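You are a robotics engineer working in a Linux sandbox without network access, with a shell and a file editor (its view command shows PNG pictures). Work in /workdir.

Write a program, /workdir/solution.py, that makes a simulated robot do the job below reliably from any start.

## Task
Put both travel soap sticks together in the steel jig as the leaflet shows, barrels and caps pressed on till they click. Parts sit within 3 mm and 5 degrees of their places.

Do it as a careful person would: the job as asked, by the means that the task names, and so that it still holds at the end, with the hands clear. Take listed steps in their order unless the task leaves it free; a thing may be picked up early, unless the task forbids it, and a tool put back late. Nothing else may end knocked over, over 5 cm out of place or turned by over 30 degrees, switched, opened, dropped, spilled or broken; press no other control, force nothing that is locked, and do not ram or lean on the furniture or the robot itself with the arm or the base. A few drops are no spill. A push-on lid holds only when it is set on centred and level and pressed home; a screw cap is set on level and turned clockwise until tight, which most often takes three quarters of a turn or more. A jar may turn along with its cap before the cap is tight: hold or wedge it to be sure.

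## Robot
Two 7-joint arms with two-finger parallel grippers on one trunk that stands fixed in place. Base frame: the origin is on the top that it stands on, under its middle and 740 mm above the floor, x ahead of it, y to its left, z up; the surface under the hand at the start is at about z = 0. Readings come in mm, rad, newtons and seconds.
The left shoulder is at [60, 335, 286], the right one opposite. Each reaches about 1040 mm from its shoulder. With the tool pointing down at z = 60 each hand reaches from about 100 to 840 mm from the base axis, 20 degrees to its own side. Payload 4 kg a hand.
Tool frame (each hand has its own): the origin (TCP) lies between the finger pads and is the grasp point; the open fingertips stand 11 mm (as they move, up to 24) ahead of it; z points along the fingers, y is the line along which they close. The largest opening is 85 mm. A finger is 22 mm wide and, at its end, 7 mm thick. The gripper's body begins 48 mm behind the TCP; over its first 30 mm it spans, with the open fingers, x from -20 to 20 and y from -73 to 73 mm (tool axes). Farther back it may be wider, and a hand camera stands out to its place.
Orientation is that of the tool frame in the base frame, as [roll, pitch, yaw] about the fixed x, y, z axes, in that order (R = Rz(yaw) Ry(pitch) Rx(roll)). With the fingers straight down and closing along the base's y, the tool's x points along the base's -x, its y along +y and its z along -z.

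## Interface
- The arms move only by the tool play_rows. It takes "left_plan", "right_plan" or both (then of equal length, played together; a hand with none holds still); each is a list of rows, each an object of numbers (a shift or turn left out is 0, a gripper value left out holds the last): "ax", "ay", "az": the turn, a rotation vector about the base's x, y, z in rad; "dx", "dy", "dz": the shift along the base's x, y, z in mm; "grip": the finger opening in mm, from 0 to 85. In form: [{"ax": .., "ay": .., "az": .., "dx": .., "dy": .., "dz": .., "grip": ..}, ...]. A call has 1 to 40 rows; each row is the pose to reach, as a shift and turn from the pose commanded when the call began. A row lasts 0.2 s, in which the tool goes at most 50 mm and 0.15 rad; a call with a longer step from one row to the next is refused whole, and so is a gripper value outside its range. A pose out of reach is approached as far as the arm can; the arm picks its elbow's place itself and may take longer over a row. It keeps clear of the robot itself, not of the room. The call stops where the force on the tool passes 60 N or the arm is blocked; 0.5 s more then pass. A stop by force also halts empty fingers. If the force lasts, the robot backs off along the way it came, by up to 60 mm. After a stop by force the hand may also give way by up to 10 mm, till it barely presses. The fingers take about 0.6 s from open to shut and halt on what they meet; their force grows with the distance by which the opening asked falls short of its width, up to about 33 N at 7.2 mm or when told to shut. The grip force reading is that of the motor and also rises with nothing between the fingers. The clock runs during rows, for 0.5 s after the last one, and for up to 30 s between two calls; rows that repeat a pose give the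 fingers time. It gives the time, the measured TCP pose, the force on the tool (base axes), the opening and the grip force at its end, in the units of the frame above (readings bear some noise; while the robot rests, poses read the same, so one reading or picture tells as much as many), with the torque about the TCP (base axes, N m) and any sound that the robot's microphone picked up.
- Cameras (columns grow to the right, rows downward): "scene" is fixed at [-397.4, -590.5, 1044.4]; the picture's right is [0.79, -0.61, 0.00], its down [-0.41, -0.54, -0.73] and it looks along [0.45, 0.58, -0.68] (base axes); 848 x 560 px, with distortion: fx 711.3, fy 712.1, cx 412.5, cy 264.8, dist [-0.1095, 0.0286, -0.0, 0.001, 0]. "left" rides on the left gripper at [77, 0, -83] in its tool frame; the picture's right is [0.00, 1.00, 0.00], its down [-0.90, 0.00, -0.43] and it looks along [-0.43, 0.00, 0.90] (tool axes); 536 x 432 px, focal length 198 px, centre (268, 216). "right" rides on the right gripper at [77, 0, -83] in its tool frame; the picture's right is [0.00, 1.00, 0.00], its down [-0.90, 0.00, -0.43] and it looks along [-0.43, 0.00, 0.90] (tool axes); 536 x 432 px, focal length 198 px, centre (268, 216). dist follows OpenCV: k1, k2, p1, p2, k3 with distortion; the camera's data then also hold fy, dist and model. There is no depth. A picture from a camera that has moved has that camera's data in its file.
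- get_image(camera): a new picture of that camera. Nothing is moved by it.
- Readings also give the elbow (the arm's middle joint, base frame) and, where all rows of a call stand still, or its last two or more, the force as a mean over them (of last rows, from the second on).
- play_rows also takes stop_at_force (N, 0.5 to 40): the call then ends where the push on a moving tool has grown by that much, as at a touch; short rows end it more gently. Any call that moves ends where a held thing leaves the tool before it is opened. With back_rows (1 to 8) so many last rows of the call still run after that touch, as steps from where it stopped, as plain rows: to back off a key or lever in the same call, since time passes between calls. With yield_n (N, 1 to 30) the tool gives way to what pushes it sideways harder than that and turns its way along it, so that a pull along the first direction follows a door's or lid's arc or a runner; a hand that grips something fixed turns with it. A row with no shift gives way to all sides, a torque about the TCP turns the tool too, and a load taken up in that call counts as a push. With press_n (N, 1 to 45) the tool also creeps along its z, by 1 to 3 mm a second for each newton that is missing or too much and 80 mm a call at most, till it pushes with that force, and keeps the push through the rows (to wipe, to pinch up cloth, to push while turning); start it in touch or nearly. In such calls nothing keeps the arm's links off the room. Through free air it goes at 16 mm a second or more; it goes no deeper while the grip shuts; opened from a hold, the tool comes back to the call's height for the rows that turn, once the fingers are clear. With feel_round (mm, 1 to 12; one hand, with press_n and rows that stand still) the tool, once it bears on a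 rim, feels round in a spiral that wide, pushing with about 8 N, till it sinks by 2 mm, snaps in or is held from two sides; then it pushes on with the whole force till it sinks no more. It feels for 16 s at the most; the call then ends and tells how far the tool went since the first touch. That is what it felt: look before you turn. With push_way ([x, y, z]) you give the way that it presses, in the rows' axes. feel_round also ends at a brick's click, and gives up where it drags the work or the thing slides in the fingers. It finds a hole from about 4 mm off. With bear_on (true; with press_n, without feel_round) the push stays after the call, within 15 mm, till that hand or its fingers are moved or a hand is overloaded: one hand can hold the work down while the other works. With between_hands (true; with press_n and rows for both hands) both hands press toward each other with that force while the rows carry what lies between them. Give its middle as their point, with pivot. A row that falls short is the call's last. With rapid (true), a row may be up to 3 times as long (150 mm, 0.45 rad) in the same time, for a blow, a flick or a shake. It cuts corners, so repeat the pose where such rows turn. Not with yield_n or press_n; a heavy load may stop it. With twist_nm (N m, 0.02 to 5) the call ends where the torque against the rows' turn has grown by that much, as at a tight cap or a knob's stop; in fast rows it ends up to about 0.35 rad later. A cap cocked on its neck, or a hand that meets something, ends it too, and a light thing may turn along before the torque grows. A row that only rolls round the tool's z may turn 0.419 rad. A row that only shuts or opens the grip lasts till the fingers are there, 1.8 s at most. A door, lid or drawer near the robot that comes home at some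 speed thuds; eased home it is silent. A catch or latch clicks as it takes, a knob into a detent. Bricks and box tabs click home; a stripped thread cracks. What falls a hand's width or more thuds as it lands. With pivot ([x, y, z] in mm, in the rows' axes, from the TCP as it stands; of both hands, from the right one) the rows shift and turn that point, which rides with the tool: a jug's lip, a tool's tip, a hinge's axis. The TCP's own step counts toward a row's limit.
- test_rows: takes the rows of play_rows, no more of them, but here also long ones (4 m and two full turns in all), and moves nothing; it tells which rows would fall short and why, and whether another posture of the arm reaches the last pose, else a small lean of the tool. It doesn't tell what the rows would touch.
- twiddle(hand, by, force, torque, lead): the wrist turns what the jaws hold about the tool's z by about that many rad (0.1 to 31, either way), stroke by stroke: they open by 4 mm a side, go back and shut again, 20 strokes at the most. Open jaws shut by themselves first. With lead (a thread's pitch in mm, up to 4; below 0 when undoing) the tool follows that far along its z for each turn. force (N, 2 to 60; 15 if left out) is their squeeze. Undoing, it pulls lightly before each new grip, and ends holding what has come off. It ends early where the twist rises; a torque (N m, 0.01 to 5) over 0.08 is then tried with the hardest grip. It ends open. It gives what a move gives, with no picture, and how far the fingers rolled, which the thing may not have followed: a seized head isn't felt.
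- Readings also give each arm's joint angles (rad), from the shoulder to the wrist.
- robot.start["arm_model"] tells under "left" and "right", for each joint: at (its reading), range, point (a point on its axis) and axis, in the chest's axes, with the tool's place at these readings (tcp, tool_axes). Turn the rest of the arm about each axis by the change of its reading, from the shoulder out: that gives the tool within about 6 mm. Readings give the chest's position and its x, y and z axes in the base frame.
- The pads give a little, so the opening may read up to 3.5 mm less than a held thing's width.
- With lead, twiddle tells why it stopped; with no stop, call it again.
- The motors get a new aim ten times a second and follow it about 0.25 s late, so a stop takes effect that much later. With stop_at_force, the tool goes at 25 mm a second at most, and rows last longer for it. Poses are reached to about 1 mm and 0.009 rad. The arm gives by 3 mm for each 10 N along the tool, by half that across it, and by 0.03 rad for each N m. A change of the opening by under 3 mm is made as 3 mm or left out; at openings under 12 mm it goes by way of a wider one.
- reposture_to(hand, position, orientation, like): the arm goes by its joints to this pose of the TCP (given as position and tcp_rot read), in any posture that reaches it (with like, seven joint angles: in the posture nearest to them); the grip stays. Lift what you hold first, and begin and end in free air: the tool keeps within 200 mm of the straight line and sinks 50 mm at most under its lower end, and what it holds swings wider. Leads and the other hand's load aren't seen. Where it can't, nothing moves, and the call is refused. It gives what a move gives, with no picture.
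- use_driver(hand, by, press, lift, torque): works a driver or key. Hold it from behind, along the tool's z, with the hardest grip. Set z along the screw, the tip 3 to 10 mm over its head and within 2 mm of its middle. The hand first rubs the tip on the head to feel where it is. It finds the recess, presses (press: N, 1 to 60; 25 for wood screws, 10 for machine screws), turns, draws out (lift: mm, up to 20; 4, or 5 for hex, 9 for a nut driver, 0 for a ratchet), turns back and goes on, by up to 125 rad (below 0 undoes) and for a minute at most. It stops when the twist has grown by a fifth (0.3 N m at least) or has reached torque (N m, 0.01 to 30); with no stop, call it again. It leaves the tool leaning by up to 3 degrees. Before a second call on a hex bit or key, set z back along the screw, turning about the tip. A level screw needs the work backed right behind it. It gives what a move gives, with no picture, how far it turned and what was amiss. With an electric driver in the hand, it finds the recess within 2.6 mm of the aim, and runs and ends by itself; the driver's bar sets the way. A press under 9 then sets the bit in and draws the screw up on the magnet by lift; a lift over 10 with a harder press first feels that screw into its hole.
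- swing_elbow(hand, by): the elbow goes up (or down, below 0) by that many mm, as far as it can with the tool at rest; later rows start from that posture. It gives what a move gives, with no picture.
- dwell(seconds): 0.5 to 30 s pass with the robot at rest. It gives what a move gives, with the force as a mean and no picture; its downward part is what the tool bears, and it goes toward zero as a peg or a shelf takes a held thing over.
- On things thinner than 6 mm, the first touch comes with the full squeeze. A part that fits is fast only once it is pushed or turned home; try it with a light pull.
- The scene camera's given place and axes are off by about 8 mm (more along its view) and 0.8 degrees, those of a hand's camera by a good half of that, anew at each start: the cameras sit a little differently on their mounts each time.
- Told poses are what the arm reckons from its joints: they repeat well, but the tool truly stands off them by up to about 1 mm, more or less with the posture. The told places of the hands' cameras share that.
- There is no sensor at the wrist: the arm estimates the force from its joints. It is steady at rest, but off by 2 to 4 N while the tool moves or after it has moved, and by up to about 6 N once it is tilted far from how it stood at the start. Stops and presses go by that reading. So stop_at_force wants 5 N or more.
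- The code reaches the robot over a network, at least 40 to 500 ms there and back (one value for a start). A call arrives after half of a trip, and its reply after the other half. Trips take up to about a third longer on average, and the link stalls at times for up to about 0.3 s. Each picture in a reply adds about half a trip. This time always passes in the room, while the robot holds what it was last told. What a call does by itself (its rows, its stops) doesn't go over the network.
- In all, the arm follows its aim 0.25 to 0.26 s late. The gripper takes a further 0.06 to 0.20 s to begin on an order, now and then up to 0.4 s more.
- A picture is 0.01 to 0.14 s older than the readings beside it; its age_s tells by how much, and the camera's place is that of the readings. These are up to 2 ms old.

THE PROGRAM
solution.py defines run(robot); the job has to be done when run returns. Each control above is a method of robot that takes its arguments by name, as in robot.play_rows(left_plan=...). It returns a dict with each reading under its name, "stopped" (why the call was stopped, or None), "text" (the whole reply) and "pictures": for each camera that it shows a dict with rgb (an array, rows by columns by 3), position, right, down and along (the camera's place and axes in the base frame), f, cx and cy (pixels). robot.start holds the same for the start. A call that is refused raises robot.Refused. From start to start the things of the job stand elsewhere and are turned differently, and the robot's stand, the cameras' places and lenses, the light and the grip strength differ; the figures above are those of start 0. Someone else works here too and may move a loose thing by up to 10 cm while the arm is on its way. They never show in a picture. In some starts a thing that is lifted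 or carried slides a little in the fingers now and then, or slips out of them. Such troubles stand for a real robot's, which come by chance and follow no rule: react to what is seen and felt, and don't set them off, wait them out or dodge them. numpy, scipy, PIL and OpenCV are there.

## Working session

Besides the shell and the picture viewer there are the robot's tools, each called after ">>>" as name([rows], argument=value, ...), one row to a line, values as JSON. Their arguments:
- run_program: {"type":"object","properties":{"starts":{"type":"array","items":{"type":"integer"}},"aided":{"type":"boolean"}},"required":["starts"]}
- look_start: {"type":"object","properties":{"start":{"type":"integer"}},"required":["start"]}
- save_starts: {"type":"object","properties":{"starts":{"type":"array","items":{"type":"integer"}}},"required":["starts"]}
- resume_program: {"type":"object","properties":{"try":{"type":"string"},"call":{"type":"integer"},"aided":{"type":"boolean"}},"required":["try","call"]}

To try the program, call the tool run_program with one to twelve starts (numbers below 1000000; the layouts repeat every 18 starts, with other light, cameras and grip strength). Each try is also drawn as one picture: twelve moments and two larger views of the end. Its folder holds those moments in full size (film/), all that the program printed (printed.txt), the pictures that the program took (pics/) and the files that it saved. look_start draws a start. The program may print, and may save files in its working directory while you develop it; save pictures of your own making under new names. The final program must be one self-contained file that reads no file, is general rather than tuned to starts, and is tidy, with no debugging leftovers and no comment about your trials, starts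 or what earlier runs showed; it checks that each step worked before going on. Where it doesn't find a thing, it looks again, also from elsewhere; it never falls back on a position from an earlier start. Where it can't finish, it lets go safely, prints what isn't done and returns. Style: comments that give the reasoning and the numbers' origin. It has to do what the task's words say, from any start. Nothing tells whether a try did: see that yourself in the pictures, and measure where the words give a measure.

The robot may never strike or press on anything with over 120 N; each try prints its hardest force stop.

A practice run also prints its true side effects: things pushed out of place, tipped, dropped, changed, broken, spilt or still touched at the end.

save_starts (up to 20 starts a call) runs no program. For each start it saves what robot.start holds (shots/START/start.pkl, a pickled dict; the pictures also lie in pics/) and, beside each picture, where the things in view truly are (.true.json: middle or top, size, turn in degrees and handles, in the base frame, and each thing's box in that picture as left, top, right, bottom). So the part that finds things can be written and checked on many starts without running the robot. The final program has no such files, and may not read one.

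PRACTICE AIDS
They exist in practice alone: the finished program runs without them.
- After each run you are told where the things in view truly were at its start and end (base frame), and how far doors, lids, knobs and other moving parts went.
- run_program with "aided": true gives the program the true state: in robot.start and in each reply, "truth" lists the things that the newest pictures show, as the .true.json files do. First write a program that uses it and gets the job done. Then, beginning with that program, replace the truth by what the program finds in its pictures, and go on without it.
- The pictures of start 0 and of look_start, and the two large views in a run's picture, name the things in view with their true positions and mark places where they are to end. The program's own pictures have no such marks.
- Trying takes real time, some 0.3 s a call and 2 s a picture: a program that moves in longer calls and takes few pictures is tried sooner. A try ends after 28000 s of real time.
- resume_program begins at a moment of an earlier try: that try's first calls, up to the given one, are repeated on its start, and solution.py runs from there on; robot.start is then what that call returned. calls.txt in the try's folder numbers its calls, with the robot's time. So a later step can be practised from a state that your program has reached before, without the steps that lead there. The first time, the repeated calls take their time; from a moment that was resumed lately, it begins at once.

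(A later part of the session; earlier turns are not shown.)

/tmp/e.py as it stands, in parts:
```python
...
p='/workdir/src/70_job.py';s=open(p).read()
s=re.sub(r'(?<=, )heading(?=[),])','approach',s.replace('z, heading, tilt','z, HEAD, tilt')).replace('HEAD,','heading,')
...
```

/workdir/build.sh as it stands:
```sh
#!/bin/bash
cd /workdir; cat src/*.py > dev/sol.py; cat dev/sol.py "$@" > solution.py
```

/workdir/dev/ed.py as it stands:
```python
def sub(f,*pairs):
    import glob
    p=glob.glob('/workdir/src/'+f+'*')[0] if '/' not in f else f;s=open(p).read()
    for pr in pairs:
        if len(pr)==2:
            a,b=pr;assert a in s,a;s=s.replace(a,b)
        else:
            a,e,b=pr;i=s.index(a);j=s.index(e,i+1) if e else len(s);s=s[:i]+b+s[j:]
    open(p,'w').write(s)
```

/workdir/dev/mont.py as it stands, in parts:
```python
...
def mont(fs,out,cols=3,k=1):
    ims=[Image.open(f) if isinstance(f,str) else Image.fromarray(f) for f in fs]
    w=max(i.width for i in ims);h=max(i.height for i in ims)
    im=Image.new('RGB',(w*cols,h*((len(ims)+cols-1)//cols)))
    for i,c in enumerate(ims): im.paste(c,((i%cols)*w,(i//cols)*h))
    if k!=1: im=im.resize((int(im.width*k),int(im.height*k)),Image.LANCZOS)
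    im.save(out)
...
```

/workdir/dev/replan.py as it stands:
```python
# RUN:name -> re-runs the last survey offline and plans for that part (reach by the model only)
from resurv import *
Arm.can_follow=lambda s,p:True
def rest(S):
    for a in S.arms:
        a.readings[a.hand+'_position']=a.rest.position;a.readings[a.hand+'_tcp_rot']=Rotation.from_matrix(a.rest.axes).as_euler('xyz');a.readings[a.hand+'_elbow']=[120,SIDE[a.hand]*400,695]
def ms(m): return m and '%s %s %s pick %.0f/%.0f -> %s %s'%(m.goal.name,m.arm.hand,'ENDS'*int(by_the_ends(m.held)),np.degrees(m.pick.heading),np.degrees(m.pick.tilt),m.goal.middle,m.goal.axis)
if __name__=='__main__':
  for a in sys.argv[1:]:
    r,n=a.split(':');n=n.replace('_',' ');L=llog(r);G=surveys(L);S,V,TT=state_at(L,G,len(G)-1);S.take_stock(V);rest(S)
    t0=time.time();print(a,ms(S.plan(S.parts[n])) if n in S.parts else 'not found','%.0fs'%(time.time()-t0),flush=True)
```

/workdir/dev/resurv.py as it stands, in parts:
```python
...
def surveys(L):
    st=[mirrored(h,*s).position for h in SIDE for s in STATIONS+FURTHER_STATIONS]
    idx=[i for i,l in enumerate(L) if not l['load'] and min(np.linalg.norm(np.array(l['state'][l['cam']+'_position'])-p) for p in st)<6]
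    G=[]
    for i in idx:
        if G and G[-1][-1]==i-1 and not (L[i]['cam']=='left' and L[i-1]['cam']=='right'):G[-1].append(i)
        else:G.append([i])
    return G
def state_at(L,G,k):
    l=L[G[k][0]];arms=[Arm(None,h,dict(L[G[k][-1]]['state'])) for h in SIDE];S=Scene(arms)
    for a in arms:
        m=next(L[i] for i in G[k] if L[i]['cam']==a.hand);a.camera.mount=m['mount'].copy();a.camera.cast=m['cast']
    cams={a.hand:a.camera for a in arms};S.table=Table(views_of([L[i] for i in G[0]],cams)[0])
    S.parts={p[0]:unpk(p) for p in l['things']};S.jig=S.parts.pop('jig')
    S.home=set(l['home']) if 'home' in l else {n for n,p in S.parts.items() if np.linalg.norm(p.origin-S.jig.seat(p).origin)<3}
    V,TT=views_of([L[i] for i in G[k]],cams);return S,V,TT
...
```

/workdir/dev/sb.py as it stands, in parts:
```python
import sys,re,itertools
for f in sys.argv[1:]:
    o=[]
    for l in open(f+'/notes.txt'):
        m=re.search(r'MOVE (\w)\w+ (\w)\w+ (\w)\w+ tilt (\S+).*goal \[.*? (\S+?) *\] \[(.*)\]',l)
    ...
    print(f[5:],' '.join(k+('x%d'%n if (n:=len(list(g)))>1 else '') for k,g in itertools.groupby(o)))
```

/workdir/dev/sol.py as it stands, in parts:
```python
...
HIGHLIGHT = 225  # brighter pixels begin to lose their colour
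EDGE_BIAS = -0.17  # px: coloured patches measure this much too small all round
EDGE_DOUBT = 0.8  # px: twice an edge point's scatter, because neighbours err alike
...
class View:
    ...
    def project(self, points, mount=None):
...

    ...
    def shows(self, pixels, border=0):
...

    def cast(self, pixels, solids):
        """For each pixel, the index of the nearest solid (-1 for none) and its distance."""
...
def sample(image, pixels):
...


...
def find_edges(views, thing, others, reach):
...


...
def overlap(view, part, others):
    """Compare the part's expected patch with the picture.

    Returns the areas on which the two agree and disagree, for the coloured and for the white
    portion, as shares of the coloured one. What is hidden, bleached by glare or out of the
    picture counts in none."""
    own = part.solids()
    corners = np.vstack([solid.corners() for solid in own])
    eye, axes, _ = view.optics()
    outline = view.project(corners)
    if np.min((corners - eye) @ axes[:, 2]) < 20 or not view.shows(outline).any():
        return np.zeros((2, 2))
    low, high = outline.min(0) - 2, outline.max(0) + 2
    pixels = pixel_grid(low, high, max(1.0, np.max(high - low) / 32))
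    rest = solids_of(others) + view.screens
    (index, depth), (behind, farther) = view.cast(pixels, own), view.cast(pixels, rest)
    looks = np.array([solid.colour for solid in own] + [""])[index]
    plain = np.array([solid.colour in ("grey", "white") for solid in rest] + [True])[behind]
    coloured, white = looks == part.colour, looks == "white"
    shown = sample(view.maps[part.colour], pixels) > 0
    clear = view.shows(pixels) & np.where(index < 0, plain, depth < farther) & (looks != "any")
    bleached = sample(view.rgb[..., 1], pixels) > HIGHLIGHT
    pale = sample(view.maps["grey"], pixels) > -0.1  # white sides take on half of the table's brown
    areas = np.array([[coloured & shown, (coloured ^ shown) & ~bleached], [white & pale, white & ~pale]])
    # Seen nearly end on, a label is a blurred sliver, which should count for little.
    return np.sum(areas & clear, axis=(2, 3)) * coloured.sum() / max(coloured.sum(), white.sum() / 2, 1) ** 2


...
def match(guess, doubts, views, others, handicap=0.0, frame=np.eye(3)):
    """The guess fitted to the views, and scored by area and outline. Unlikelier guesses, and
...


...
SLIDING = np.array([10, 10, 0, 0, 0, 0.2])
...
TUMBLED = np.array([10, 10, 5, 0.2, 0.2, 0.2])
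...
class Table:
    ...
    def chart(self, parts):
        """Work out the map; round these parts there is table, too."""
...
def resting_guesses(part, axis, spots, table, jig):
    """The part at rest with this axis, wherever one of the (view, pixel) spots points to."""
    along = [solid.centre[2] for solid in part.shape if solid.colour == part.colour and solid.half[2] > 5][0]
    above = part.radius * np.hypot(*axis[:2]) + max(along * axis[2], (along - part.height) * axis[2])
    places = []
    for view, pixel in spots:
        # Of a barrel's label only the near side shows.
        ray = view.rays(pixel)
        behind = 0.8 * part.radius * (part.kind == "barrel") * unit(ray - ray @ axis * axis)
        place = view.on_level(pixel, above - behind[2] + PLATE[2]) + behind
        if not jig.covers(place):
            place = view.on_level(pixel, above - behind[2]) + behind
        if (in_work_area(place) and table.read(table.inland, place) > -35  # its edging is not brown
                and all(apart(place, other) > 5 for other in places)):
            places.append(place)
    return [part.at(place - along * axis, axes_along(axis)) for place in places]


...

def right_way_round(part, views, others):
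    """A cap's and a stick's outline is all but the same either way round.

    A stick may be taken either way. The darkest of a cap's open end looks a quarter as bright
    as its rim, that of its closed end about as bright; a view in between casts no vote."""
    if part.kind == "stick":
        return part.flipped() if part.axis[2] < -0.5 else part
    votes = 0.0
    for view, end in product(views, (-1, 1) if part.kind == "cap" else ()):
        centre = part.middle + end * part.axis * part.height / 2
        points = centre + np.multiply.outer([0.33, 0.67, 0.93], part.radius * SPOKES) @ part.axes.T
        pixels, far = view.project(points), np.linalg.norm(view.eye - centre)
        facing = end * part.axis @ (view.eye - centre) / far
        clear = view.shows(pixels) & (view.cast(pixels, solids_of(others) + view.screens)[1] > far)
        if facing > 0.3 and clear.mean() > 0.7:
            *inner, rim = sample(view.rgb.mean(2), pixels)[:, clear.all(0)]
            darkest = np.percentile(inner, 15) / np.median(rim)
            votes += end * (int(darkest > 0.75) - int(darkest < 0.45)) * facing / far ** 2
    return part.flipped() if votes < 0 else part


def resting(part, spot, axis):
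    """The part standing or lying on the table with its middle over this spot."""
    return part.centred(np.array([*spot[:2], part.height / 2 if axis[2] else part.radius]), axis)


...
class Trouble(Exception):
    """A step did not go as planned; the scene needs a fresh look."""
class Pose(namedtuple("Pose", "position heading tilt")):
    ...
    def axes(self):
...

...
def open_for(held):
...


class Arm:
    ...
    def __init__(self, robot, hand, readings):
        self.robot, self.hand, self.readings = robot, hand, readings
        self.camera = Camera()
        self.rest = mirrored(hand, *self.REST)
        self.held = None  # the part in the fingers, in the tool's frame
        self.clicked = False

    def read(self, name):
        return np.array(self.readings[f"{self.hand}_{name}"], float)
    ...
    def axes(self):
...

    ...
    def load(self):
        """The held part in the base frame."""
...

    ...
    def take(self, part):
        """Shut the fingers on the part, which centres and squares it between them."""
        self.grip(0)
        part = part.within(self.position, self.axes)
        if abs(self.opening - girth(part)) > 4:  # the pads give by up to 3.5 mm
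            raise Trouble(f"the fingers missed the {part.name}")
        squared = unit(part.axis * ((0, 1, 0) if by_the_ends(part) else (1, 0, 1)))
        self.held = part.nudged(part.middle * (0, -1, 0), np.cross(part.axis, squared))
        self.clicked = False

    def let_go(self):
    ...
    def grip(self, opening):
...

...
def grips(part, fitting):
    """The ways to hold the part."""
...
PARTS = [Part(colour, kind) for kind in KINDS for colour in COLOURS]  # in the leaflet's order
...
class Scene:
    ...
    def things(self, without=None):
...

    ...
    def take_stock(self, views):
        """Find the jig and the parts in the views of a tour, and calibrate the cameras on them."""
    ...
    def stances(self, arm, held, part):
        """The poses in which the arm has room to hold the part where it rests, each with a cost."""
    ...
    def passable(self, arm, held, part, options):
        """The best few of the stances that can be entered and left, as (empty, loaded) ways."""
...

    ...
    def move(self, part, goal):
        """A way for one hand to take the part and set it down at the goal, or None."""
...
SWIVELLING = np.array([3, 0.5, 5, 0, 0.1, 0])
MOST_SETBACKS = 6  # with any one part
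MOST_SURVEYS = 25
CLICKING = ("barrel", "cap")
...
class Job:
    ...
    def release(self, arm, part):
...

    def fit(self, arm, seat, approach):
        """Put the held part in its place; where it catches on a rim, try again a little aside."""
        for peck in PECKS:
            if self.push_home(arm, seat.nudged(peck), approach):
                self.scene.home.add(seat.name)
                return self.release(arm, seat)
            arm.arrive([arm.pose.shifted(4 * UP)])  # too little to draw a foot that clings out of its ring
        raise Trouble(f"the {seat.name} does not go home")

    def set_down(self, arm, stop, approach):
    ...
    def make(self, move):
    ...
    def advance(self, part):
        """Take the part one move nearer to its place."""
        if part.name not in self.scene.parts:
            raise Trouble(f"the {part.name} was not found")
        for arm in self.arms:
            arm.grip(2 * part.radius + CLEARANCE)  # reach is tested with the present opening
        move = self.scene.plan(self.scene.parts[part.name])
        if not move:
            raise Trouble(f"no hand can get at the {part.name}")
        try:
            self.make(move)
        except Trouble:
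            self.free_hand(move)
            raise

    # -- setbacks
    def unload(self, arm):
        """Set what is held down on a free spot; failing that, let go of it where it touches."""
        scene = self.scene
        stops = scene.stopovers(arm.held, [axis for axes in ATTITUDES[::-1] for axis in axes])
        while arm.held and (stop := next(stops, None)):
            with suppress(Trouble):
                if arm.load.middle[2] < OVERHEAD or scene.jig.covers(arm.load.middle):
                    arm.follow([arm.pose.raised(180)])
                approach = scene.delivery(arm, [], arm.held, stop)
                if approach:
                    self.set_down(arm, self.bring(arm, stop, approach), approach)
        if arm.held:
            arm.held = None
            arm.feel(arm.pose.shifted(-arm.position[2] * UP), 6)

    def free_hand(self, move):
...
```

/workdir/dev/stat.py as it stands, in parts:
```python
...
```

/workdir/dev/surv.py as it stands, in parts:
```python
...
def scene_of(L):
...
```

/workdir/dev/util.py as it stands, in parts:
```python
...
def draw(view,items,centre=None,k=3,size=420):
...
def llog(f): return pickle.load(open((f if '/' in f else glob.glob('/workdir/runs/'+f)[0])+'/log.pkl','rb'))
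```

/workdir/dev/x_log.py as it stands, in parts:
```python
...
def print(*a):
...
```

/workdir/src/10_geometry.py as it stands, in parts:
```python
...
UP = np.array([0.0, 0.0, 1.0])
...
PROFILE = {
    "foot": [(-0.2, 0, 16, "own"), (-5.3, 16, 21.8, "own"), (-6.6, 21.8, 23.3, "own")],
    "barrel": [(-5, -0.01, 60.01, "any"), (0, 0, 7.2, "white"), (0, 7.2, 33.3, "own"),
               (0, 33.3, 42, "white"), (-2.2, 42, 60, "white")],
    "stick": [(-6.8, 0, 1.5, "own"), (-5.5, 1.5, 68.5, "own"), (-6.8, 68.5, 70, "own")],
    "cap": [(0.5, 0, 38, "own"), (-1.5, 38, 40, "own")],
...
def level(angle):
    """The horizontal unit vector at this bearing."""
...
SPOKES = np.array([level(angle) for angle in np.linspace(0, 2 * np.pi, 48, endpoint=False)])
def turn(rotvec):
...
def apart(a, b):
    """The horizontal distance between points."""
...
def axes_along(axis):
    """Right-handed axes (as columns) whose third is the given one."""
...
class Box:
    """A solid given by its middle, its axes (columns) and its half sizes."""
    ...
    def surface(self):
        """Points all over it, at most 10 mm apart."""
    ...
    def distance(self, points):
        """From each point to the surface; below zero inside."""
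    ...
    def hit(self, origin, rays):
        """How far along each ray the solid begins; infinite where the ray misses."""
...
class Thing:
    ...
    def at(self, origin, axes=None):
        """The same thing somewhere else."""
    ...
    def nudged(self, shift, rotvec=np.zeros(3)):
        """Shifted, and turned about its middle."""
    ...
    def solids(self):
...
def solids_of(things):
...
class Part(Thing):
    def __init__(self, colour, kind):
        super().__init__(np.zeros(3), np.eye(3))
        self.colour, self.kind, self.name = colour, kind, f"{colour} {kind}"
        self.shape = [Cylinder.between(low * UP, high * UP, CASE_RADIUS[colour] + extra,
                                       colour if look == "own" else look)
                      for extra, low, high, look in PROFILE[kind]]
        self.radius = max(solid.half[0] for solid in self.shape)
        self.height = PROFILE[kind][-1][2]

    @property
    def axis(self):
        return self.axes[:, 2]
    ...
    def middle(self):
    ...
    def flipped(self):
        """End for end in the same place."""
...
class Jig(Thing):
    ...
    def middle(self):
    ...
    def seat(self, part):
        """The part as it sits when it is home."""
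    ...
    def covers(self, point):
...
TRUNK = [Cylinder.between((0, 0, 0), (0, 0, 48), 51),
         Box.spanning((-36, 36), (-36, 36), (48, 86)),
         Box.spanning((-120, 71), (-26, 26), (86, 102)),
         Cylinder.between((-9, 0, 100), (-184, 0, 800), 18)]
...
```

```bash
cd /workdir && export OMP_NUM_THREADS=1 OPENBLAS_NUM_THREADS=1 && cat > dev/mc.py <<'EOF'
# Monte Carlo: parts that rolled till they met something; can any hand fetch them?
from replan import *
def fetchable(S,p):
    for held,arm in product(grips(p,False)[::-1],S.arms):
        if next(S.passable(arm,held,p,S.stances(arm,held,p)),None): return True
    return False
for r in sys.argv[1:]:
    L=llog(r);S,V,TT=scene_of(L[:10]);S.take_stock(V);rest(S);base=dict(S.parts);rng=np.random.default_rng(1);bad=[];N=0
    lf=[t for n,t in TT.items() if 'leaflet' in n][0];ax=turn(np.radians(lf['yaw'])*UP)
    leaf=Box([*lf['centre'][:2],10],ax,[lf['size'][0]/2,lf['size'][1]/2-8,30])
    while N<40:
        k=rng.integers(8);p=PARTS[k];S.home={q.name for q in PARTS[:k]};S.parts={n:S.jig.seat(q) if n in S.home else q for n,q in base.items()}
        a=rng.random();spot=a*base[p.name].middle+(1-a)*S.jig.seat(p).middle;ang=rng.uniform(0,6.28);q=resting(p,spot,level(ang))
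        obs=[(t.name,s) for t in S.things(p) for s in t.solids()]+[('trunk',s) for s in TRUNK]+[('leaflet',leaf)]
        pts=np.vstack([s.surface() for s in q.solids()]);d=level(ang+np.pi/2);hit=lambda x:next((n for n,s in obs if s.distance(pts+x*d).min()<0),None)
        if hit(0):continue
        x=0;far=rng.exponential(100)
        while x<far and not (h:=hit(x+2)):x+=2
        q=q.nudged(x*d)
        if q.middle[0]<-25:continue
        N+=1;S.parts[p.name]=q;S.table.chart(S.parts.values())
        if not fetchable(S,q):
            nb=[o for o in S.things(q)[1:] if o.name not in S.home and apart(o.middle,q.middle)<100 and fetchable(S,o)]
            for o in nb:del S.parts[o.name]
            if not nb or not fetchable(S,q):bad.append('%s%s(%d,%d)/%d:%s'%(p.colour[0],p.kind[0],*q.middle[:2],np.degrees(ang)%180,h))
    print(r,len(bad),' '.join(bad),flush=True)
EOF
time (echo 019_start36 019_start37 019_start39 019_start40 019_start41 019_start42 019_start44 019_start45 019_start46 019_start47 | xargs -P2 -n1 python3 dev/mc.py)
```

```text
019_start36 2 pc(99,44)/150:jig pc(102,46)/111:jig
019_start37 6 gf(43,51)/174:trunk gc(80,104)/53:jig gs(64,36)/151:trunk gf(58,-27)/136:trunk pc(74,103)/53:jig gc(35,69)/106:trunk
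019_start39 3 gc(137,-22)/13:jig gc(155,-11)/103:jig gb(444,215)/93:None
019_start40 1 gs(392,-228)/83:None
019_start41 5 pc(351,-6)/40:None pb(446,-64)/81:None gb(384,-83)/98:None pc(401,173)/110:None gs(44,81)/83:jig
019_start42 2 pc(419,147)/98:None pc(327,30)/46:None
019_start44 1 gs(357,-169)/61:None
019_start45 0 
019_start46 1 pc(-11,-263)/140:trunk
019_start47 0 
real	1m53.434s
user	3m35.459s
sys	0m2.106s
```

>>> run_program(starts=[1001,1003,1008,1009,1010,1013,1014,1015], aided=true)

```text
start 1001: the program ran to its end; ended at 1460 s after 662 calls; force stops 0; side effects: none; picture: runs/028_start1001/film.png
truly, at the start (base frame, mm): steel jig middle [215.0, -92.0, 10.0], turned -89.0 degrees; purple case foot middle [103.0, 50.0, 12.0], turned -2.0 degrees; purple soap stick middle [217.0, 162.0, 35.0], turned 91.0 degrees; green case foot middle [233.0, -386.0, 12.0], turned 28.0 degrees; green soap stick middle [202.0, -280.0, 35.0], turned 39.0 degrees; purple case barrel middle [31.0, -101.0, 30.0], turned 166.0 degrees; purple case cap middle [99.0, -192.0, 20.0], turned -105.0 degrees; green case barrel middle [331.0, -135.0, 30.0], turned -111.0 degrees; green case cap middle [189.0, 57.0, 20.0], turned 89.0 degrees; soap stick leaflet middle [525.0, -91.0, 133.0], turned -88.0 degrees
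truly, at the end (base frame, mm): steel jig middle [215.0, -92.0, 10.0], turned -89.0 degrees; purple case foot middle [215.0, -40.0, 26.0], turned -5.0 degrees; green case foot middle [215.0, -145.0, 26.0], turned 27.0 degrees; purple case barrel middle [215.0, -40.0, 61.0], turned 144.0 degrees; purple case cap middle [215.0, -40.0, 93.0], turned -83.0 degrees; green case barrel middle [215.0, -145.0, 61.0], turned 63.0 degrees; green case cap middle [215.0, -145.0, 93.0], turned 89.0 degrees
OK

start 1003: the program ran to its end; ended at 1092 s after 526 calls; force stops 0; side effects: none; picture: runs/028_start1003/film.png
truly, at the start (base frame, mm): steel jig middle [198.0, 150.0, 10.0], turned -90.0 degrees; purple soap stick middle [183.0, 326.0, 35.0], turned -126.0 degrees; green case foot middle [90.0, 159.0, 12.0], turned 111.0 degrees; green soap stick middle [208.0, -13.0, 35.0], turned -87.0 degrees; purple case barrel middle [369.0, -103.0, 30.0], turned -155.0 degrees; purple case cap middle [71.0, -116.0, 20.0], turned -49.0 degrees; green case barrel middle [252.0, 381.0, 30.0], turned 140.0 degrees; green case cap middle [302.0, 234.0, 20.0], turned 176.0 degrees; soap stick leaflet middle [482.0, 202.0, 133.0], turned -97.0 degrees
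truly, at the end (base frame, mm): steel jig middle [198.0, 150.0, 10.0], turned -90.0 degrees; purple case foot middle [199.0, 202.0, 26.0], turned -28.0 degrees; green case foot middle [199.0, 98.0, 26.0], turned 117.0 degrees; purple case barrel middle [199.0, 202.0, 61.0], turned -155.0 degrees; purple case cap middle [199.0, 202.0, 93.0], turned -19.0 degrees; green case barrel middle [199.0, 98.0, 61.0], turned -42.0 degrees; green case cap middle [199.0, 98.0, 93.0], turned 166.0 degrees
OK

start 1008: the program ran to its end; ended at 1958 s after 900 calls; force stops 0; side effects: none; picture: runs/028_start1008/film.png
truly, at the start (base frame, mm): steel jig middle [113.0, 115.0, 10.0], turned 0.0 degrees; purple case foot middle [139.0, 427.0, 12.0], turned 64.0 degrees; purple soap stick middle [236.0, 10.0, 35.0], turned -55.0 degrees; green case foot middle [222.0, -121.0, 12.0], turned 158.0 degrees; green soap stick middle [58.0, -131.0, 35.0], turned 19.0 degrees; purple case barrel middle [131.0, 239.0, 30.0], turned -101.0 degrees; purple case cap middle [114.0, 2.0, 20.0], turned -1.0 degrees; green case barrel middle [305.0, 100.0, 30.0], turned 22.0 degrees; green case cap middle [297.0, 373.0, 20.0], turned 24.0 degrees; soap stick leaflet middle [487.0, 82.0, 133.0], turned -93.0 degrees
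truly, at the end (base frame, mm): steel jig middle [113.0, 115.0, 10.0], turned 0.0 degrees; purple case foot middle [61.0, 115.0, 26.0], turned -138.0 degrees; green case foot middle [166.0, 115.0, 26.0], turned 61.0 degrees; purple case barrel middle [61.0, 115.0, 61.0], turned -37.0 degrees; purple case cap middle [61.0, 115.0, 93.0], turned -140.0 degrees; green case barrel middle [166.0, 115.0, 61.0], turned 7.0 degrees; green case cap middle [166.0, 115.0, 93.0], turned 42.0 degrees
OK

start 1009: the program ran to its end; ended at 1109 s after 572 calls; force stops 0; side effects: none; picture: runs/028_start1009/film.png
truly, at the start (base frame, mm): steel jig middle [65.0, 173.0, 10.0], turned -177.0 degrees; purple case foot middle [339.0, 34.0, 12.0], turned -38.0 degrees; green case foot middle [137.0, -86.0, 12.0], turned -160.0 degrees; green soap stick middle [273.0, -217.0, 35.0], turned -89.0 degrees; purple case barrel middle [212.0, -120.0, 30.0], turned -3.0 degrees; purple case cap middle [286.0, -147.0, 20.0], turned 33.0 degrees; green case barrel middle [10.0, -213.0, 30.0], turned 173.0 degrees; green case cap middle [249.0, -26.0, 20.0], turned 170.0 degrees; soap stick leaflet middle [516.0, -78.0, 133.0], turned -85.0 degrees
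truly, at the end (base frame, mm): steel jig middle [65.0, 173.0, 10.0], turned -177.0 degrees; purple case foot middle [117.0, 177.0, 26.0], turned -53.0 degrees; purple soap stick middle [225.0, 230.0, 35.0], turned 85.0 degrees; green case foot middle [13.0, 170.0, 26.0], turned 175.0 degrees; green soap stick middle [273.0, -217.0, 35.0], turned -89.0 degrees; purple case barrel middle [212.0, -120.0, 30.0], turned -3.0 degrees; purple case cap middle [286.0, -147.0, 20.0], turned 33.0 degrees; green case barrel middle [242.0, 103.0, 18.0], turned -90.0 degrees; green case cap middle [249.0, -26.0, 20.0], turned 170.0 degrees
Not done: these parts are not fitted: green barrel, purple barrel, green stick, purple stick, green cap, purple cap.

start 1010: the program ran to its end; ended at 1471 s after 677 calls; force stops 0; side effects: none; picture: runs/028_start1010/film.png
truly, at the start (base frame, mm): steel jig middle [171.0, -33.0, 10.0], turned -70.0 degrees; purple case foot middle [163.0, 237.0, 12.0], turned 87.0 degrees; purple soap stick middle [292.0, -11.0, 35.0], turned -50.0 degrees; green case foot middle [90.0, 116.0, 12.0], turned 6.0 degrees; green soap stick middle [142.0, -309.0, 35.0], turned -7.0 degrees; purple case barrel middle [40.0, -95.0, 30.0], turned -11.0 degrees; purple case cap middle [170.0, -217.0, 20.0], turned 13.0 degrees; green case barrel middle [257.0, 193.0, 30.0], turned 58.0 degrees; green case cap middle [318.0, 268.0, 20.0], turned -123.0 degrees; soap stick leaflet middle [445.0, -36.0, 133.0], turned -93.0 degrees
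truly, at the end (base frame, mm): steel jig middle [171.0, -33.0, 10.0], turned -70.0 degrees; purple case foot middle [154.0, 15.0, 26.0], turned 106.0 degrees; green case foot middle [189.0, -82.0, 26.0], turned 63.0 degrees; purple case barrel middle [154.0, 15.0, 61.0], turned 32.0 degrees; purple case cap middle [154.0, 15.0, 93.0], turned 13.0 degrees; green case barrel middle [189.0, -82.0, 61.0], turned 104.0 degrees; green case cap middle [189.0, -82.0, 93.0], turned -13.0 degrees
OK

start 1013: the program ran to its end; ended at 1468 s after 580 calls; force stops 0; side effects: none; picture: runs/028_start1013/film.png
truly, at the start (base frame, mm): steel jig middle [102.0, 50.0, 10.0], turned 90.0 degrees; purple case foot middle [145.0, -149.0, 12.0], turned 173.0 degrees; purple soap stick middle [208.0, -315.0, 35.0], turned 125.0 degrees; green case foot middle [71.0, 210.0, 12.0], turned -129.0 degrees; green soap stick middle [19.0, 80.0, 35.0], turned 155.0 degrees; purple case barrel middle [232.0, -34.0, 30.0], turned -158.0 degrees; purple case cap middle [270.0, 171.0, 20.0], turned 16.0 degrees; green case barrel middle [252.0, -110.0, 30.0], turned 74.0 degrees; green case cap middle [219.0, -243.0, 20.0], turned -39.0 degrees
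truly, at the end (base frame, mm): steel jig middle [102.0, 50.0, 10.0], turned 90.0 degrees; purple case foot middle [103.0, -2.0, 26.0], turned -89.0 degrees; purple soap stick middle [208.0, -315.0, 35.0], turned 125.0 degrees; green case foot middle [103.0, 102.0, 26.0], turned -174.0 degrees; green soap stick middle [17.0, 88.0, 12.0], turned 108.0 degrees; purple case barrel middle [103.0, -2.0, 61.0], turned -99.0 degrees; purple case cap middle [270.0, 171.0, 20.0], turned 16.0 degrees; green case barrel middle [103.0, 102.0, 61.0], turned 73.0 degrees; green case cap middle [219.0, -243.0, 20.0], turned -39.0 degrees
Not done: these parts are not fitted: green stick, purple stick, green cap, purple cap.

start 1014: the program ran to its end; ended at 2340 s after 1196 calls; force stops 0; side effects: none; picture: runs/028_start1014/film.png
truly, at the start (base frame, mm): steel jig middle [205.0, -38.0, 10.0], turned 39.0 degrees; purple case foot middle [125.0, -254.0, 12.0], turned 2.0 degrees; purple soap stick middle [229.0, -174.0, 35.0], turned -71.0 degrees; green case foot middle [143.0, 269.0, 12.0], turned 171.0 degrees; green soap stick middle [111.0, 132.0, 35.0], turned -156.0 degrees; purple case barrel middle [59.0, 226.0, 30.0], turned -146.0 degrees; purple case cap middle [288.0, 133.0, 20.0], turned -72.0 degrees; green case barrel middle [271.0, -254.0, 30.0], turned -70.0 degrees; green case cap middle [24.0, -229.0, 20.0], turned 152.0 degrees
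truly, at the end (base frame, mm): steel jig middle [205.0, -39.0, 10.0], turned 39.0 degrees; purple case foot middle [132.0, 40.0, 12.0], turned 58.0 degrees; purple soap stick middle [229.0, -174.0, 35.0], turned -71.0 degrees; green case foot middle [246.0, -5.0, 26.0], turned 130.0 degrees; green soap stick middle [111.0, 132.0, 35.0], turned -156.0 degrees; purple case barrel middle [132.0, 40.0, 47.0], turned -52.0 degrees; purple case cap middle [288.0, 133.0, 20.0], turned -72.0 degrees; green case barrel middle [246.0, -5.0, 61.0], turned -89.0 degrees; green case cap middle [24.0, -229.0, 20.0], turned 152.0 degrees
Not done: these parts are not fitted: purple foot, purple barrel, green stick, purple stick, green cap, purple cap.

start 1015: the program ran to its end; ended at 1052 s after 498 calls; force stops 0; side effects: none; picture: runs/028_start1015/film.png
truly, at the start (base frame, mm): steel jig middle [240.0, -79.0, 10.0], turned -109.0 degrees; purple case foot middle [95.0, 164.0, 12.0], turned -122.0 degrees; purple soap stick middle [88.0, 64.0, 35.0], turned -74.0 degrees; green soap stick middle [300.0, -345.0, 35.0], turned -127.0 degrees; purple case barrel middle [97.0, -223.0, 30.0], turned -170.0 degrees; purple case cap middle [183.0, -343.0, 20.0], turned 36.0 degrees; green case barrel middle [-12.0, 189.0, 30.0], turned -81.0 degrees; green case cap middle [187.0, 127.0, 20.0], turned -110.0 degrees; soap stick leaflet middle [504.0, 2.0, 133.0], turned -85.0 degrees
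truly, at the end (base frame, mm): steel jig middle [240.0, -79.0, 10.0], turned -109.0 degrees; purple case foot middle [257.0, -29.0, 26.0], turned 177.0 degrees; green case foot middle [223.0, -128.0, 26.0], turned 102.0 degrees; purple case barrel middle [257.0, -29.0, 61.0], turned 58.0 degrees; purple case cap middle [257.0, -29.0, 93.0], turned 16.0 degrees; green case barrel middle [223.0, -128.0, 61.0], turned -80.0 degrees; green case cap middle [223.0, -128.0, 93.0], turned -104.0 degrees
OK
```

```bash
cd /workdir && python3 dev/sb.py runs/028*
```

```text
028_start1001 gfL10 pfR-10 [drop pf] pfL0 gbL0 [gb is no longer where it was] gbL0 [drop gb] gbR45>up gbL0 [gb slipped out of the fingers] gbL0 pbL0 [drop pb] pbL0 gsL0 psR0 [drop ps] psL0 gcL0 pcL0 [drop pc] pcL0
028_start1003 gfR0 pfR-10 gbL-10 [drop gb] gbL-105>side [something stands where gb was to be set down] gbL999>side gbR45>up gbL0 pbR0 gsR0 [drop gs] gsR0 psR-10 gcR0 [drop gc] gcR0 pcL-10
028_start1008 gfR0 [drop gf] gfL999>side gfR45>up gfL-10 pfL-30 [drop pf] pfL175>down pfL135>side pfL55>up pfR-10 gbR0 [drop gb] gbL999>side gbL45>up gbL0 pbR-10 [drop pb] pbR-10 gsL0 [drop gs] gsL999>side gsL45>up gsL0 psR0 gcL-10 [drop gc] gcR-45>up gcL0 pcL-10 [drop pc] pcL135>side pcL45>up pcL-10
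028_start1009 gfR0 [drop gf] gfR0 pfR0 gbL-20 [drop gb] gbR85>side gbR55>up [gb is not where it should be] gbR55>up [gb is not where it should be] gbR55>up [gb is not where it should be] gbL55>up [gb is not where it should be] gbR55>up [gb is not where it should be] gbL55>up [gb is not where it should be]
028_start1010 gfR0 [drop gf] gfR-125>side gfR45>up gfR0 pfR0 [pf is no longer where it was] pfR0 gbR0 [drop gb] gbR999>side gbR55>up gbR0 pbL0 gsL-30 psR0 [drop ps] psR95>side psR55>up psR0 gcL0 [drop gc] gcR135>side gcR65>up gcR0 pcL0
028_start1013 gfR-10 [gf is no longer where it was] gfR10 pfL-10 [drop pf] pfL-10 gbR0 pbL-10 gsR0 [drop gs] [no hand can get at gs]x6
028_start1014 gfR-10 [drop gf] gfR135>side [gf is not where it should be] gfR55>up gfR0 [gf is no longer where it was] gfR0 pfL-20 gbL0 [drop gb] gbR999>side [gb is not where it should be] gbR55>up [something stands where gb was to be set down] gbR0 pbR-10 [drop pb] pbL0 [pb does not go home] pbL0 [pb does not go home] [pf was not found]x4
028_start1015 gfL-10 pfR0 [drop pf] pfR0 gbR0 pbL-10 [drop pb] pbR85>side pbL55>up pbR0 gsR0 [drop gs] gsL0 psR0 [drop ps] psL0 gcR0 pcL-10
```

```bash
cd /workdir && grep -v test_rows runs/028_start1009/notes.txt | grep -B3 -m2 'not where' | cut -c1-140; grep -v test_rows runs/028_start1014/notes.txt | grep -B2 'not where' | cut -c1-140;  grep -v test_rows runs/028_start1014/notes.txt | grep -B4 'something st' | cut -c1-140; grep -v test_rows runs/028_start1003/notes.txt | grep -B4 'something st' | cut -c1-140; grep -v test_rows runs/028_start1014/notes.txt | grep -A18 'drop pb' | cut -c1-140; python3 dev/stat.py runs/028_start1014 | tr '|' '\n' | grep pb; grep heard runs/028_start1014/notes.txt | sed 's/play_rows.*\[/[/' | tr '\n' ' '
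```

```text
[228/47]MOVE green barrel right tilt 55 pick -0 place -15 goal [260. 100.   0.] [0. 0. 1.]
[231/48]  measure green barrel d[-0.1  0.2  0. ] lean 90.0 seen 0.69 err[17.7 -0.4 -0.5] tilt 90
[233/49]  measure green barrel d[-2.4 -0.5  0. ] lean 90.0 seen 0.46 err[15.3 -0.8 -0.5] tilt 90
!! Setback: the green barrel is not where it should be.
[295/65]MOVE green barrel right tilt 55 pick 0 place 0 goal [260. 100.   0.] [0. 0. 1.]
[298/66]  measure green barrel d[ 0.  -0.3  0. ] lean 90.0 seen 0.70 err[18.8 -0.7 -0.5] tilt 90
[300/67]  measure green barrel d[-2.3 -0.3  0. ] lean 90.0 seen 0.45 err[16.5 -0.6 -0.5] tilt 90
!! Setback: the green barrel is not where it should be.
[107/24]  held green foot d[ 0.1  0.  -3.5] lean 90.1 seen 0.57 err[ 0.1  7.  -5.6] tilt 90
[113/25]  measure green foot d[-11.4  -6.3   0. ] lean 90.0 seen 0.45 err[ 7.8  0.4 -0.7] tilt 90
!! Setback: the green foot is not where it should be.
--
[382/88]  held green barrel d[ 1.3 -0.   2.5] lean 90.3 seen 0.95 err[1.5 0.5 3.3] tilt 91
[387/89]  measure green barrel d[ -0.4 -10.7   0. ] lean 90.0 seen 0.47 err[ 1.6  8.2 -0.5] tilt 90
!! Setback: the green barrel is not where it should be.
[459/108]  held green barrel d[ -0.4  -0.1 -10.3] lean 0.1 seen 0.62 err[ -0.4   0.1 -11. ] tilt 0
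[463/109]  held green barrel d[ 0.8 -1.3 10.9] lean 0.6 seen 0.62 err[-0.  -1.2 -0.1] tilt 0
[468/110]  measure green barrel d[-0.2  0.4  0. ] lean 0.0 seen 0.89 err[-0.2 -1.6  0. ] tilt 0
  #472 REFUSED reposture_to it found no way there; nothing moved
!! Setback: something stands where the green barrel was to be set down.
[163/35]  held green barrel d[-0.   0.4  0.3] lean 89.8 seen 0.78 err[19.9  0.9  0.4] tilt 91
[167/36]  held green barrel d[ 0.3 -0.5  0.2] lean 90.0 seen 0.82 err[17.5  9.9 -0.2] tilt 91
[171/37]  held green barrel d[ 0.7 -0.4  0.6] lean 90.2 seen 0.87 err[10.2 16.8  0.3] tilt 90
[176/38]  measure green barrel d[0.5 1.6 0. ] lean 90.0 seen 0.77 err[11.5 18.  -0.5] tilt 90
!! Setback: something stands where the green barrel was to be set down.
!! Setback: drop pb.
[607/142]MOVE purple barrel left tilt 0 pick -15 place -15 goal [164.  -71.5  31. ] [0. 0. 1.]
[610/143]  measure purple barrel d[-2.5  1.8  0. ] lean 0.0 seen 0.79 err[-1.6  2.2 -1.2] tilt 3
[612/144]  measure purple barrel d[-1.2 -0.6  0. ] lean 0.0 seen 0.81 err[-2.8  1.6 -1.2] tilt 3
[613/144]  width 45.1
[614/144]  aligned [ 0.2  0.9 -0.2]
[616/145]  held purple barrel d[-1.2  0.8  1.7] lean 2.5 seen 0.79 err[-2.7  0.8 -0.2] tilt 2
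[616/145]  felt False 0.8 [ 0.1  0.9 -0.9]
[618/145]  pressed False [2.  4.6 3.2] [-0.1  0.7 -3.4]
[620/145]  pressed False [0.8 4.9 5.3] [  1.2   0.5 -10.1]
[622/145]  aligned [ 0.9 -0.   0.2]
[625/146]  held purple barrel d[ 0.   0.1 12.8] lean 0.1 seen 0.88 err[0.5 0.3 4.1] tilt 2
[625/146]  felt False 8.1 [-0.9  0.7 -4.7]
[627/146]  pressed False [-0.4  4.2  0.6] [ -0.6   0.6 -12.2]
[629/146]  pressed False [0.2 5.9 2.8] [  0.    0.5 -12.8]
[631/146]  aligned [1.7 0.5 2.6]
[633/147]  held purple barrel d[-0.  -0.2  2.9] lean 0.2 seen 0.83 err[-0.5  1.1  3.4] tilt 1
[633/147]  felt False 3.4 [1.8 0.7 0.4]
[635/147]  pressed False [3.1 8.  3.1] [ 1.8  0.2 -0.1]
 pbR-10: !! 
 pbL0:0.8,8.1,3.4,3.3,3.2,3.3,3.1,2.9,2.8,2.9,2.6,2.9,2.9pppppppppppppppppppppppppp H[-1  1  2]/2.5 H[ 0  0 13]/0.1 H[0 0 3]/0.2 !! 
 pbL0:-2.1,4.8,1.1,0.9,1.0,1.2,0.8,0.7,0.8,0.8,0.9,0.7,0.6pppppppppppppppppppppppppp H[ 0  0 12]/0.5 H[0 0 3]/0.2 !! 
  #543 ['heard: snap']   #563 ['heard: snap'] 
```

```bash
cd /workdir && export OMP_NUM_THREADS=1 OPENBLAS_NUM_THREADS=1 && cat > /tmp/a.py <<'EOF'
import sys;sys.path.insert(0,'/workdir/dev')
from resurv import *
ims=[]
for r,k in(('028_start1009',2),('028_start1009',3),('028_start1003',1)):
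    L=llog(r);G=surveys(L);S,V,TT=state_at(L,G,k);S.take_stock(V);p=S.parts['green barrel'];T=TT[p.name];o=S.things(p)
    print(r,k,T['centre'],T['tilt'],p.middle,p.axis)
    for q in(p,p.flipped().nudged(-19.5*p.axis)):
        for D in(SLIDING,TUMBLED):
            m=match(q,D,V,o);print('  ',round(m.score,2),m.part.middle,m.part.axis,sum(overlap(v,m.part,o) for v in V).ravel())
    C=sorted([v for v in V if overlap(v,p,o).sum()>1],key=lambda v:np.linalg.norm(v.eye-p.middle))[:3]
    for v in C:
        ims.append(draw(v,[(e,p) for e in find_edges([v],p,o,3)],p.middle,3,200))
        v.rgb=np.dstack([v.maps['grey']>-.1,v.maps['green']>0,v.maps['grey']>0])*200.;ims.append(draw(v,[],p.middle,3,200))
mont(ims,'v.png',6)
EOF
python3 /tmp/a.py
```

```text
028_start1009 2 [141.0, 91.0, 18.0] 90 [139.4  109.87  17.5 ] [-0.06  1.    0.  ]
   0.87 [139.98 110.31  17.5 ] [-0.05  1.    0.  ] [7.25 1.07 9.78 0.61]
   0.87 [139.78 110.    16.68] [-0.06  1.   -0.03] [7.22 1.1  9.59 0.58]
   0.87 [141.05  91.05  17.5 ] [ 0.05 -1.    0.  ] [ 7.2   1.03 10.44  0.06]
   0.86 [141.05  90.29  17.84] [ 0.06 -1.    0.06] [ 7.17  1.21 10.56  0.15]
028_start1009 3 [242.0, 103.0, 18.0] 90 [260.76 102.89  17.5 ] [1. 0. 0.]
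   0.67 [261.08 102.76  17.5 ] [ 1.   -0.01  0.  ] [12.89  1.9   9.57  6.32]
   0.68 [260.91 102.78  17.45] [ 1.   -0.   -0.02] [12.89  1.79  9.47  6.22]
   0.9 [241.58 102.88  17.5 ] [-1.    0.01  0.  ] [12.87  1.86 16.15  0.14]
   0.9 [241.41 102.84  17.75] [-1.    0.    0.02] [12.87  1.9  16.21  0.12]
028_start1003 1 [273.0, 130.0, 17.0] 90 [254.41 126.2   17.5 ] [-0.98 -0.19  0.  ]
   0.87 [254.61 126.84  17.5 ] [-0.98 -0.18  0.  ] [ 9.01  1.21 11.2   0.  ]
   0.88 [254.63 127.05  16.59] [-0.98 -0.19  0.01] [ 9.03  1.25 11.22  0.  ]
   0.86 [273.78 130.4   17.5 ] [0.98 0.18 0.  ] [ 9.    1.29 11.42  0.02]
   0.88 [273.79 130.67  16.47] [ 0.98  0.19 -0.01] [ 9.05  1.26 11.39  0.03]
```

View /workdir/v.png

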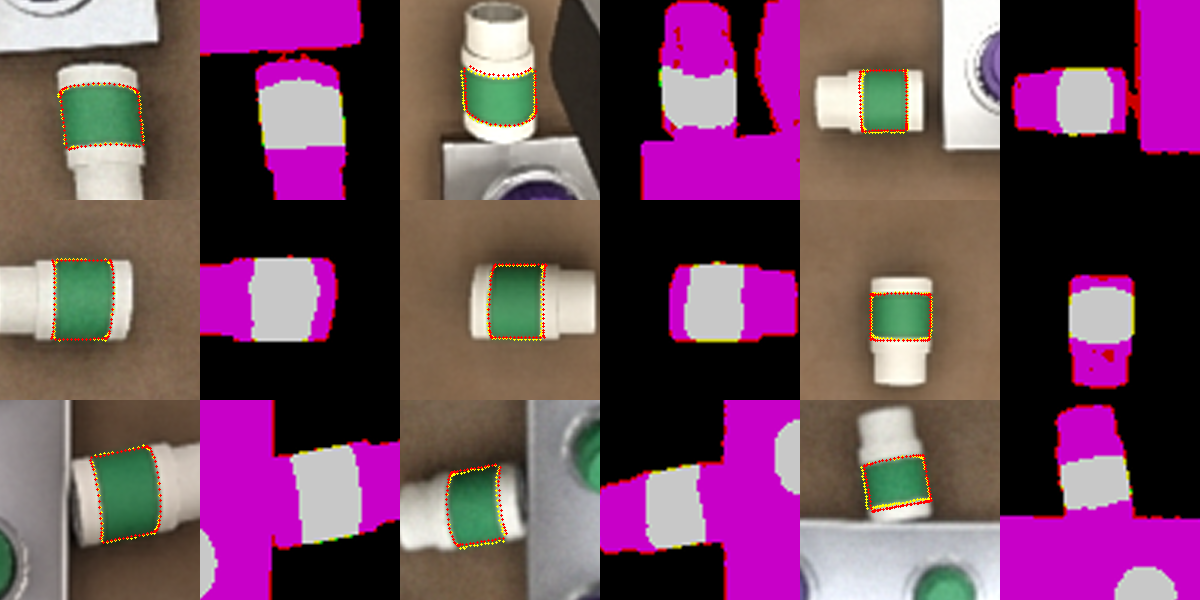

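```bash
cd /workdir && export OMP_NUM_THREADS=1 OPENBLAS_NUM_THREADS=1 && cat > /tmp/e.py <<'EOF'
import sys,re;sys.path.insert(0,'dev')
from ed import sub
sub('10',('''        self.height = PROFILE[kind][-1][2]
''','''        self.height = PROFILE[kind][-1][2]
        coloured = [solid for solid in self.shape if solid.colour == colour]
        self.waist = max(coloured, key=lambda solid: solid.half[2]).centre[2]  # height of its colour's middle
'''))
sub('20',('''    pale = sample(view.maps["grey"], pixels) > -0.1  # white sides take on half of the table's brown
''','''    pale = sample(view.maps["grey"], pixels) > PALE
'''),('''EDGE_BIAS = ''','''PALE = -0.1  # limit on the grey map for white sides, which take on half of the table's brown
EDGE_BIAS = '''))
sub('30',('''    along = [solid.centre[2]''','''    places = []''','''    waist = part.waist
    above = part.radius * np.hypot(*axis[:2]) + max(waist * axis[2], (waist - part.height) * axis[2])
'''),('place - along * axis','place - waist * axis'),
('def right_way_round','def resting(','''def cap_vote(view, cap, screens):
    """Above zero if the cap is closed at the end where its model is.

    The darkest of the open end looks a quarter as bright as the rim, that of the closed end
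    about as bright; a view in between casts no vote."""
    end = np.sign(cap.axis @ (view.eye - cap.middle))
    centre = cap.middle + end * cap.axis * cap.height / 2
    pixels = view.project(centre + np.multiply.outer([0.33, 0.67, 0.93], cap.radius * SPOKES) @ cap.axes.T)
    far = np.linalg.norm(view.eye - centre)
    facing = end * cap.axis @ (view.eye - centre) / far
    clear = view.shows(pixels) & (view.cast(pixels, screens)[1] > far)
    if facing < 0.3 or clear.all(0).mean() < 0.6:
        return 0.0
    *inner, rim = sample(view.rgb.mean(2), pixels)[:, clear.all(0)]
    darkest = np.percentile(inner, 15) / (np.median(rim) + 0.1)
    return end * (int(darkest > 0.75) - int(darkest < 0.45)) * facing / far ** 2


def neck_vote(view, barrel, screens):
    """From -1 to 1: how clearly the barrel's white neck shows against the table where its model has it."""
    pixels = view.project(barrel.solids()[-1].surface())
    telling = view.shows(pixels) & (view.cast(pixels, screens)[0] < 0)
    return np.mean(telling * np.sign(sample(view.maps["grey"], pixels) - PALE))


def right_way_round(part, views, others):
    """The coloured outline of a stick, a cap and a lying barrel is all but the same either way round."""
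    def votes(vote, guess):
        return sum(vote(view, guess, solids_of(others) + view.screens) for view in views)

    if part.kind == "stick" and part.stage == 0 or part.kind == "cap" and votes(cap_vote, part) < 0:
        return part.flipped()
    if part.kind == "barrel" and part.stage == 1:
        other = part.at(part.origin + 2 * part.waist * part.axis, axes_along(-part.axis))
        if votes(neck_vote, other) > votes(neck_vote, part) + 0.7:
            return other
    return part


'''))
sub('40',('''np.cross(part.axis, squared))
        self.clicked = False
''','''np.cross(part.axis, squared))
'''),('''        self.clicked = False

    def read''','''        self.clicked = False  # whether a click was heard since it set out for the present part

    def read'''))
sub('70',('''        raise Trouble(f"the {seat.name} does not go home")
''','''        if arm.load.origin[2] < seat.origin[2] + 10:
            self.release(arm, seat)
        raise Trouble(f"the {seat.name} does not go home")
'''),
('''        try:
            self.make(move)
        except Trouble:
            self.free_hand(move)
''','''        move.arm.clicked = False
        try:
            self.make(move)
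        except Trouble:
            self.free_hand(move)
            if move.arm.clicked and self.scene.jig.covers(move.goal.origin):  # it went home all the same
                self.scene.parts[part.name] = move.goal
                self.scene.home.add(part.name)
'''),
('''        if arm.held:
            self.unload(arm)
        arm.grip(open_for(move.held))
''','''        if arm.held and not arm.clicked:
            self.unload(arm)
        arm.held = None
        arm.grip(open_for(move.held))
'''),
('MOST_SETBACKS = 6','MOST_SETBACKS = 7'),('MOST_SURVEYS = 25','MOST_SURVEYS = 30'))
EOF
python3 /tmp/e.py; ./build.sh dev/x_log.py dev/x_drop.py; grep -v test_rows runs/028_start1014/notes.txt | grep -B4 'drop pb' | cut -c1-140; ls -d runs/02[78]* | xargs -P2 -n1 python3 dev/resurv.py | sed 's/([0-9]*s)//g'
```

```text
[559/132]  measure purple barrel d[-0.9  0.2  0. ] lean 0.0 seen 0.87 err[-1.4 -0.5  0. ] tilt 0
[560/132]  width 44.1
  #563 play_rows None ['heard: snap']
  #564 play_rows stopped in row 3 (right hand): the held thing left the tool; the commanded pose is now the measured one []
!! Setback: drop pb.
Still running in the background as job /tmp/bash_jobs.1000/516f4af9af50 (pid 7565).
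```

```bash
cd /workdir; tail -60 /tmp/bash_jobs.1000/516f4af9af50/stdout; cat /tmp/bash_jobs.1000/516f4af9af50/rc; tail -5 /tmp/bash_jobs.1000/516f4af9af50/stderr; ls; wc -l src/*
```

```text
[559/132]  measure purple barrel d[-0.9  0.2  0. ] lean 0.0 seen 0.87 err[-1.4 -0.5  0. ] tilt 0
[560/132]  width 44.1
  #563 play_rows None ['heard: snap']
  #564 play_rows stopped in row 3 (right hand): the held thing left the tool; the commanded pose is now the measured one []
!! Setback: drop pb.
build.sh
dev
final.sh
leaf.png
m0.png
m1.png
m2.png
pics
runs
shots
solution.py
src
start0
v.png
   13 src/00_head.py
  295 src/10_geometry.py
  296 src/20_vision.py
  224 src/30_search.py
  233 src/40_motion.py
  140 src/50_planning.py
  183 src/60_scene.py
  298 src/70_job.py
 1682 totalcat: /tmp/bash_jobs.1000/516f4af9af50/rc: No such file or directory
```

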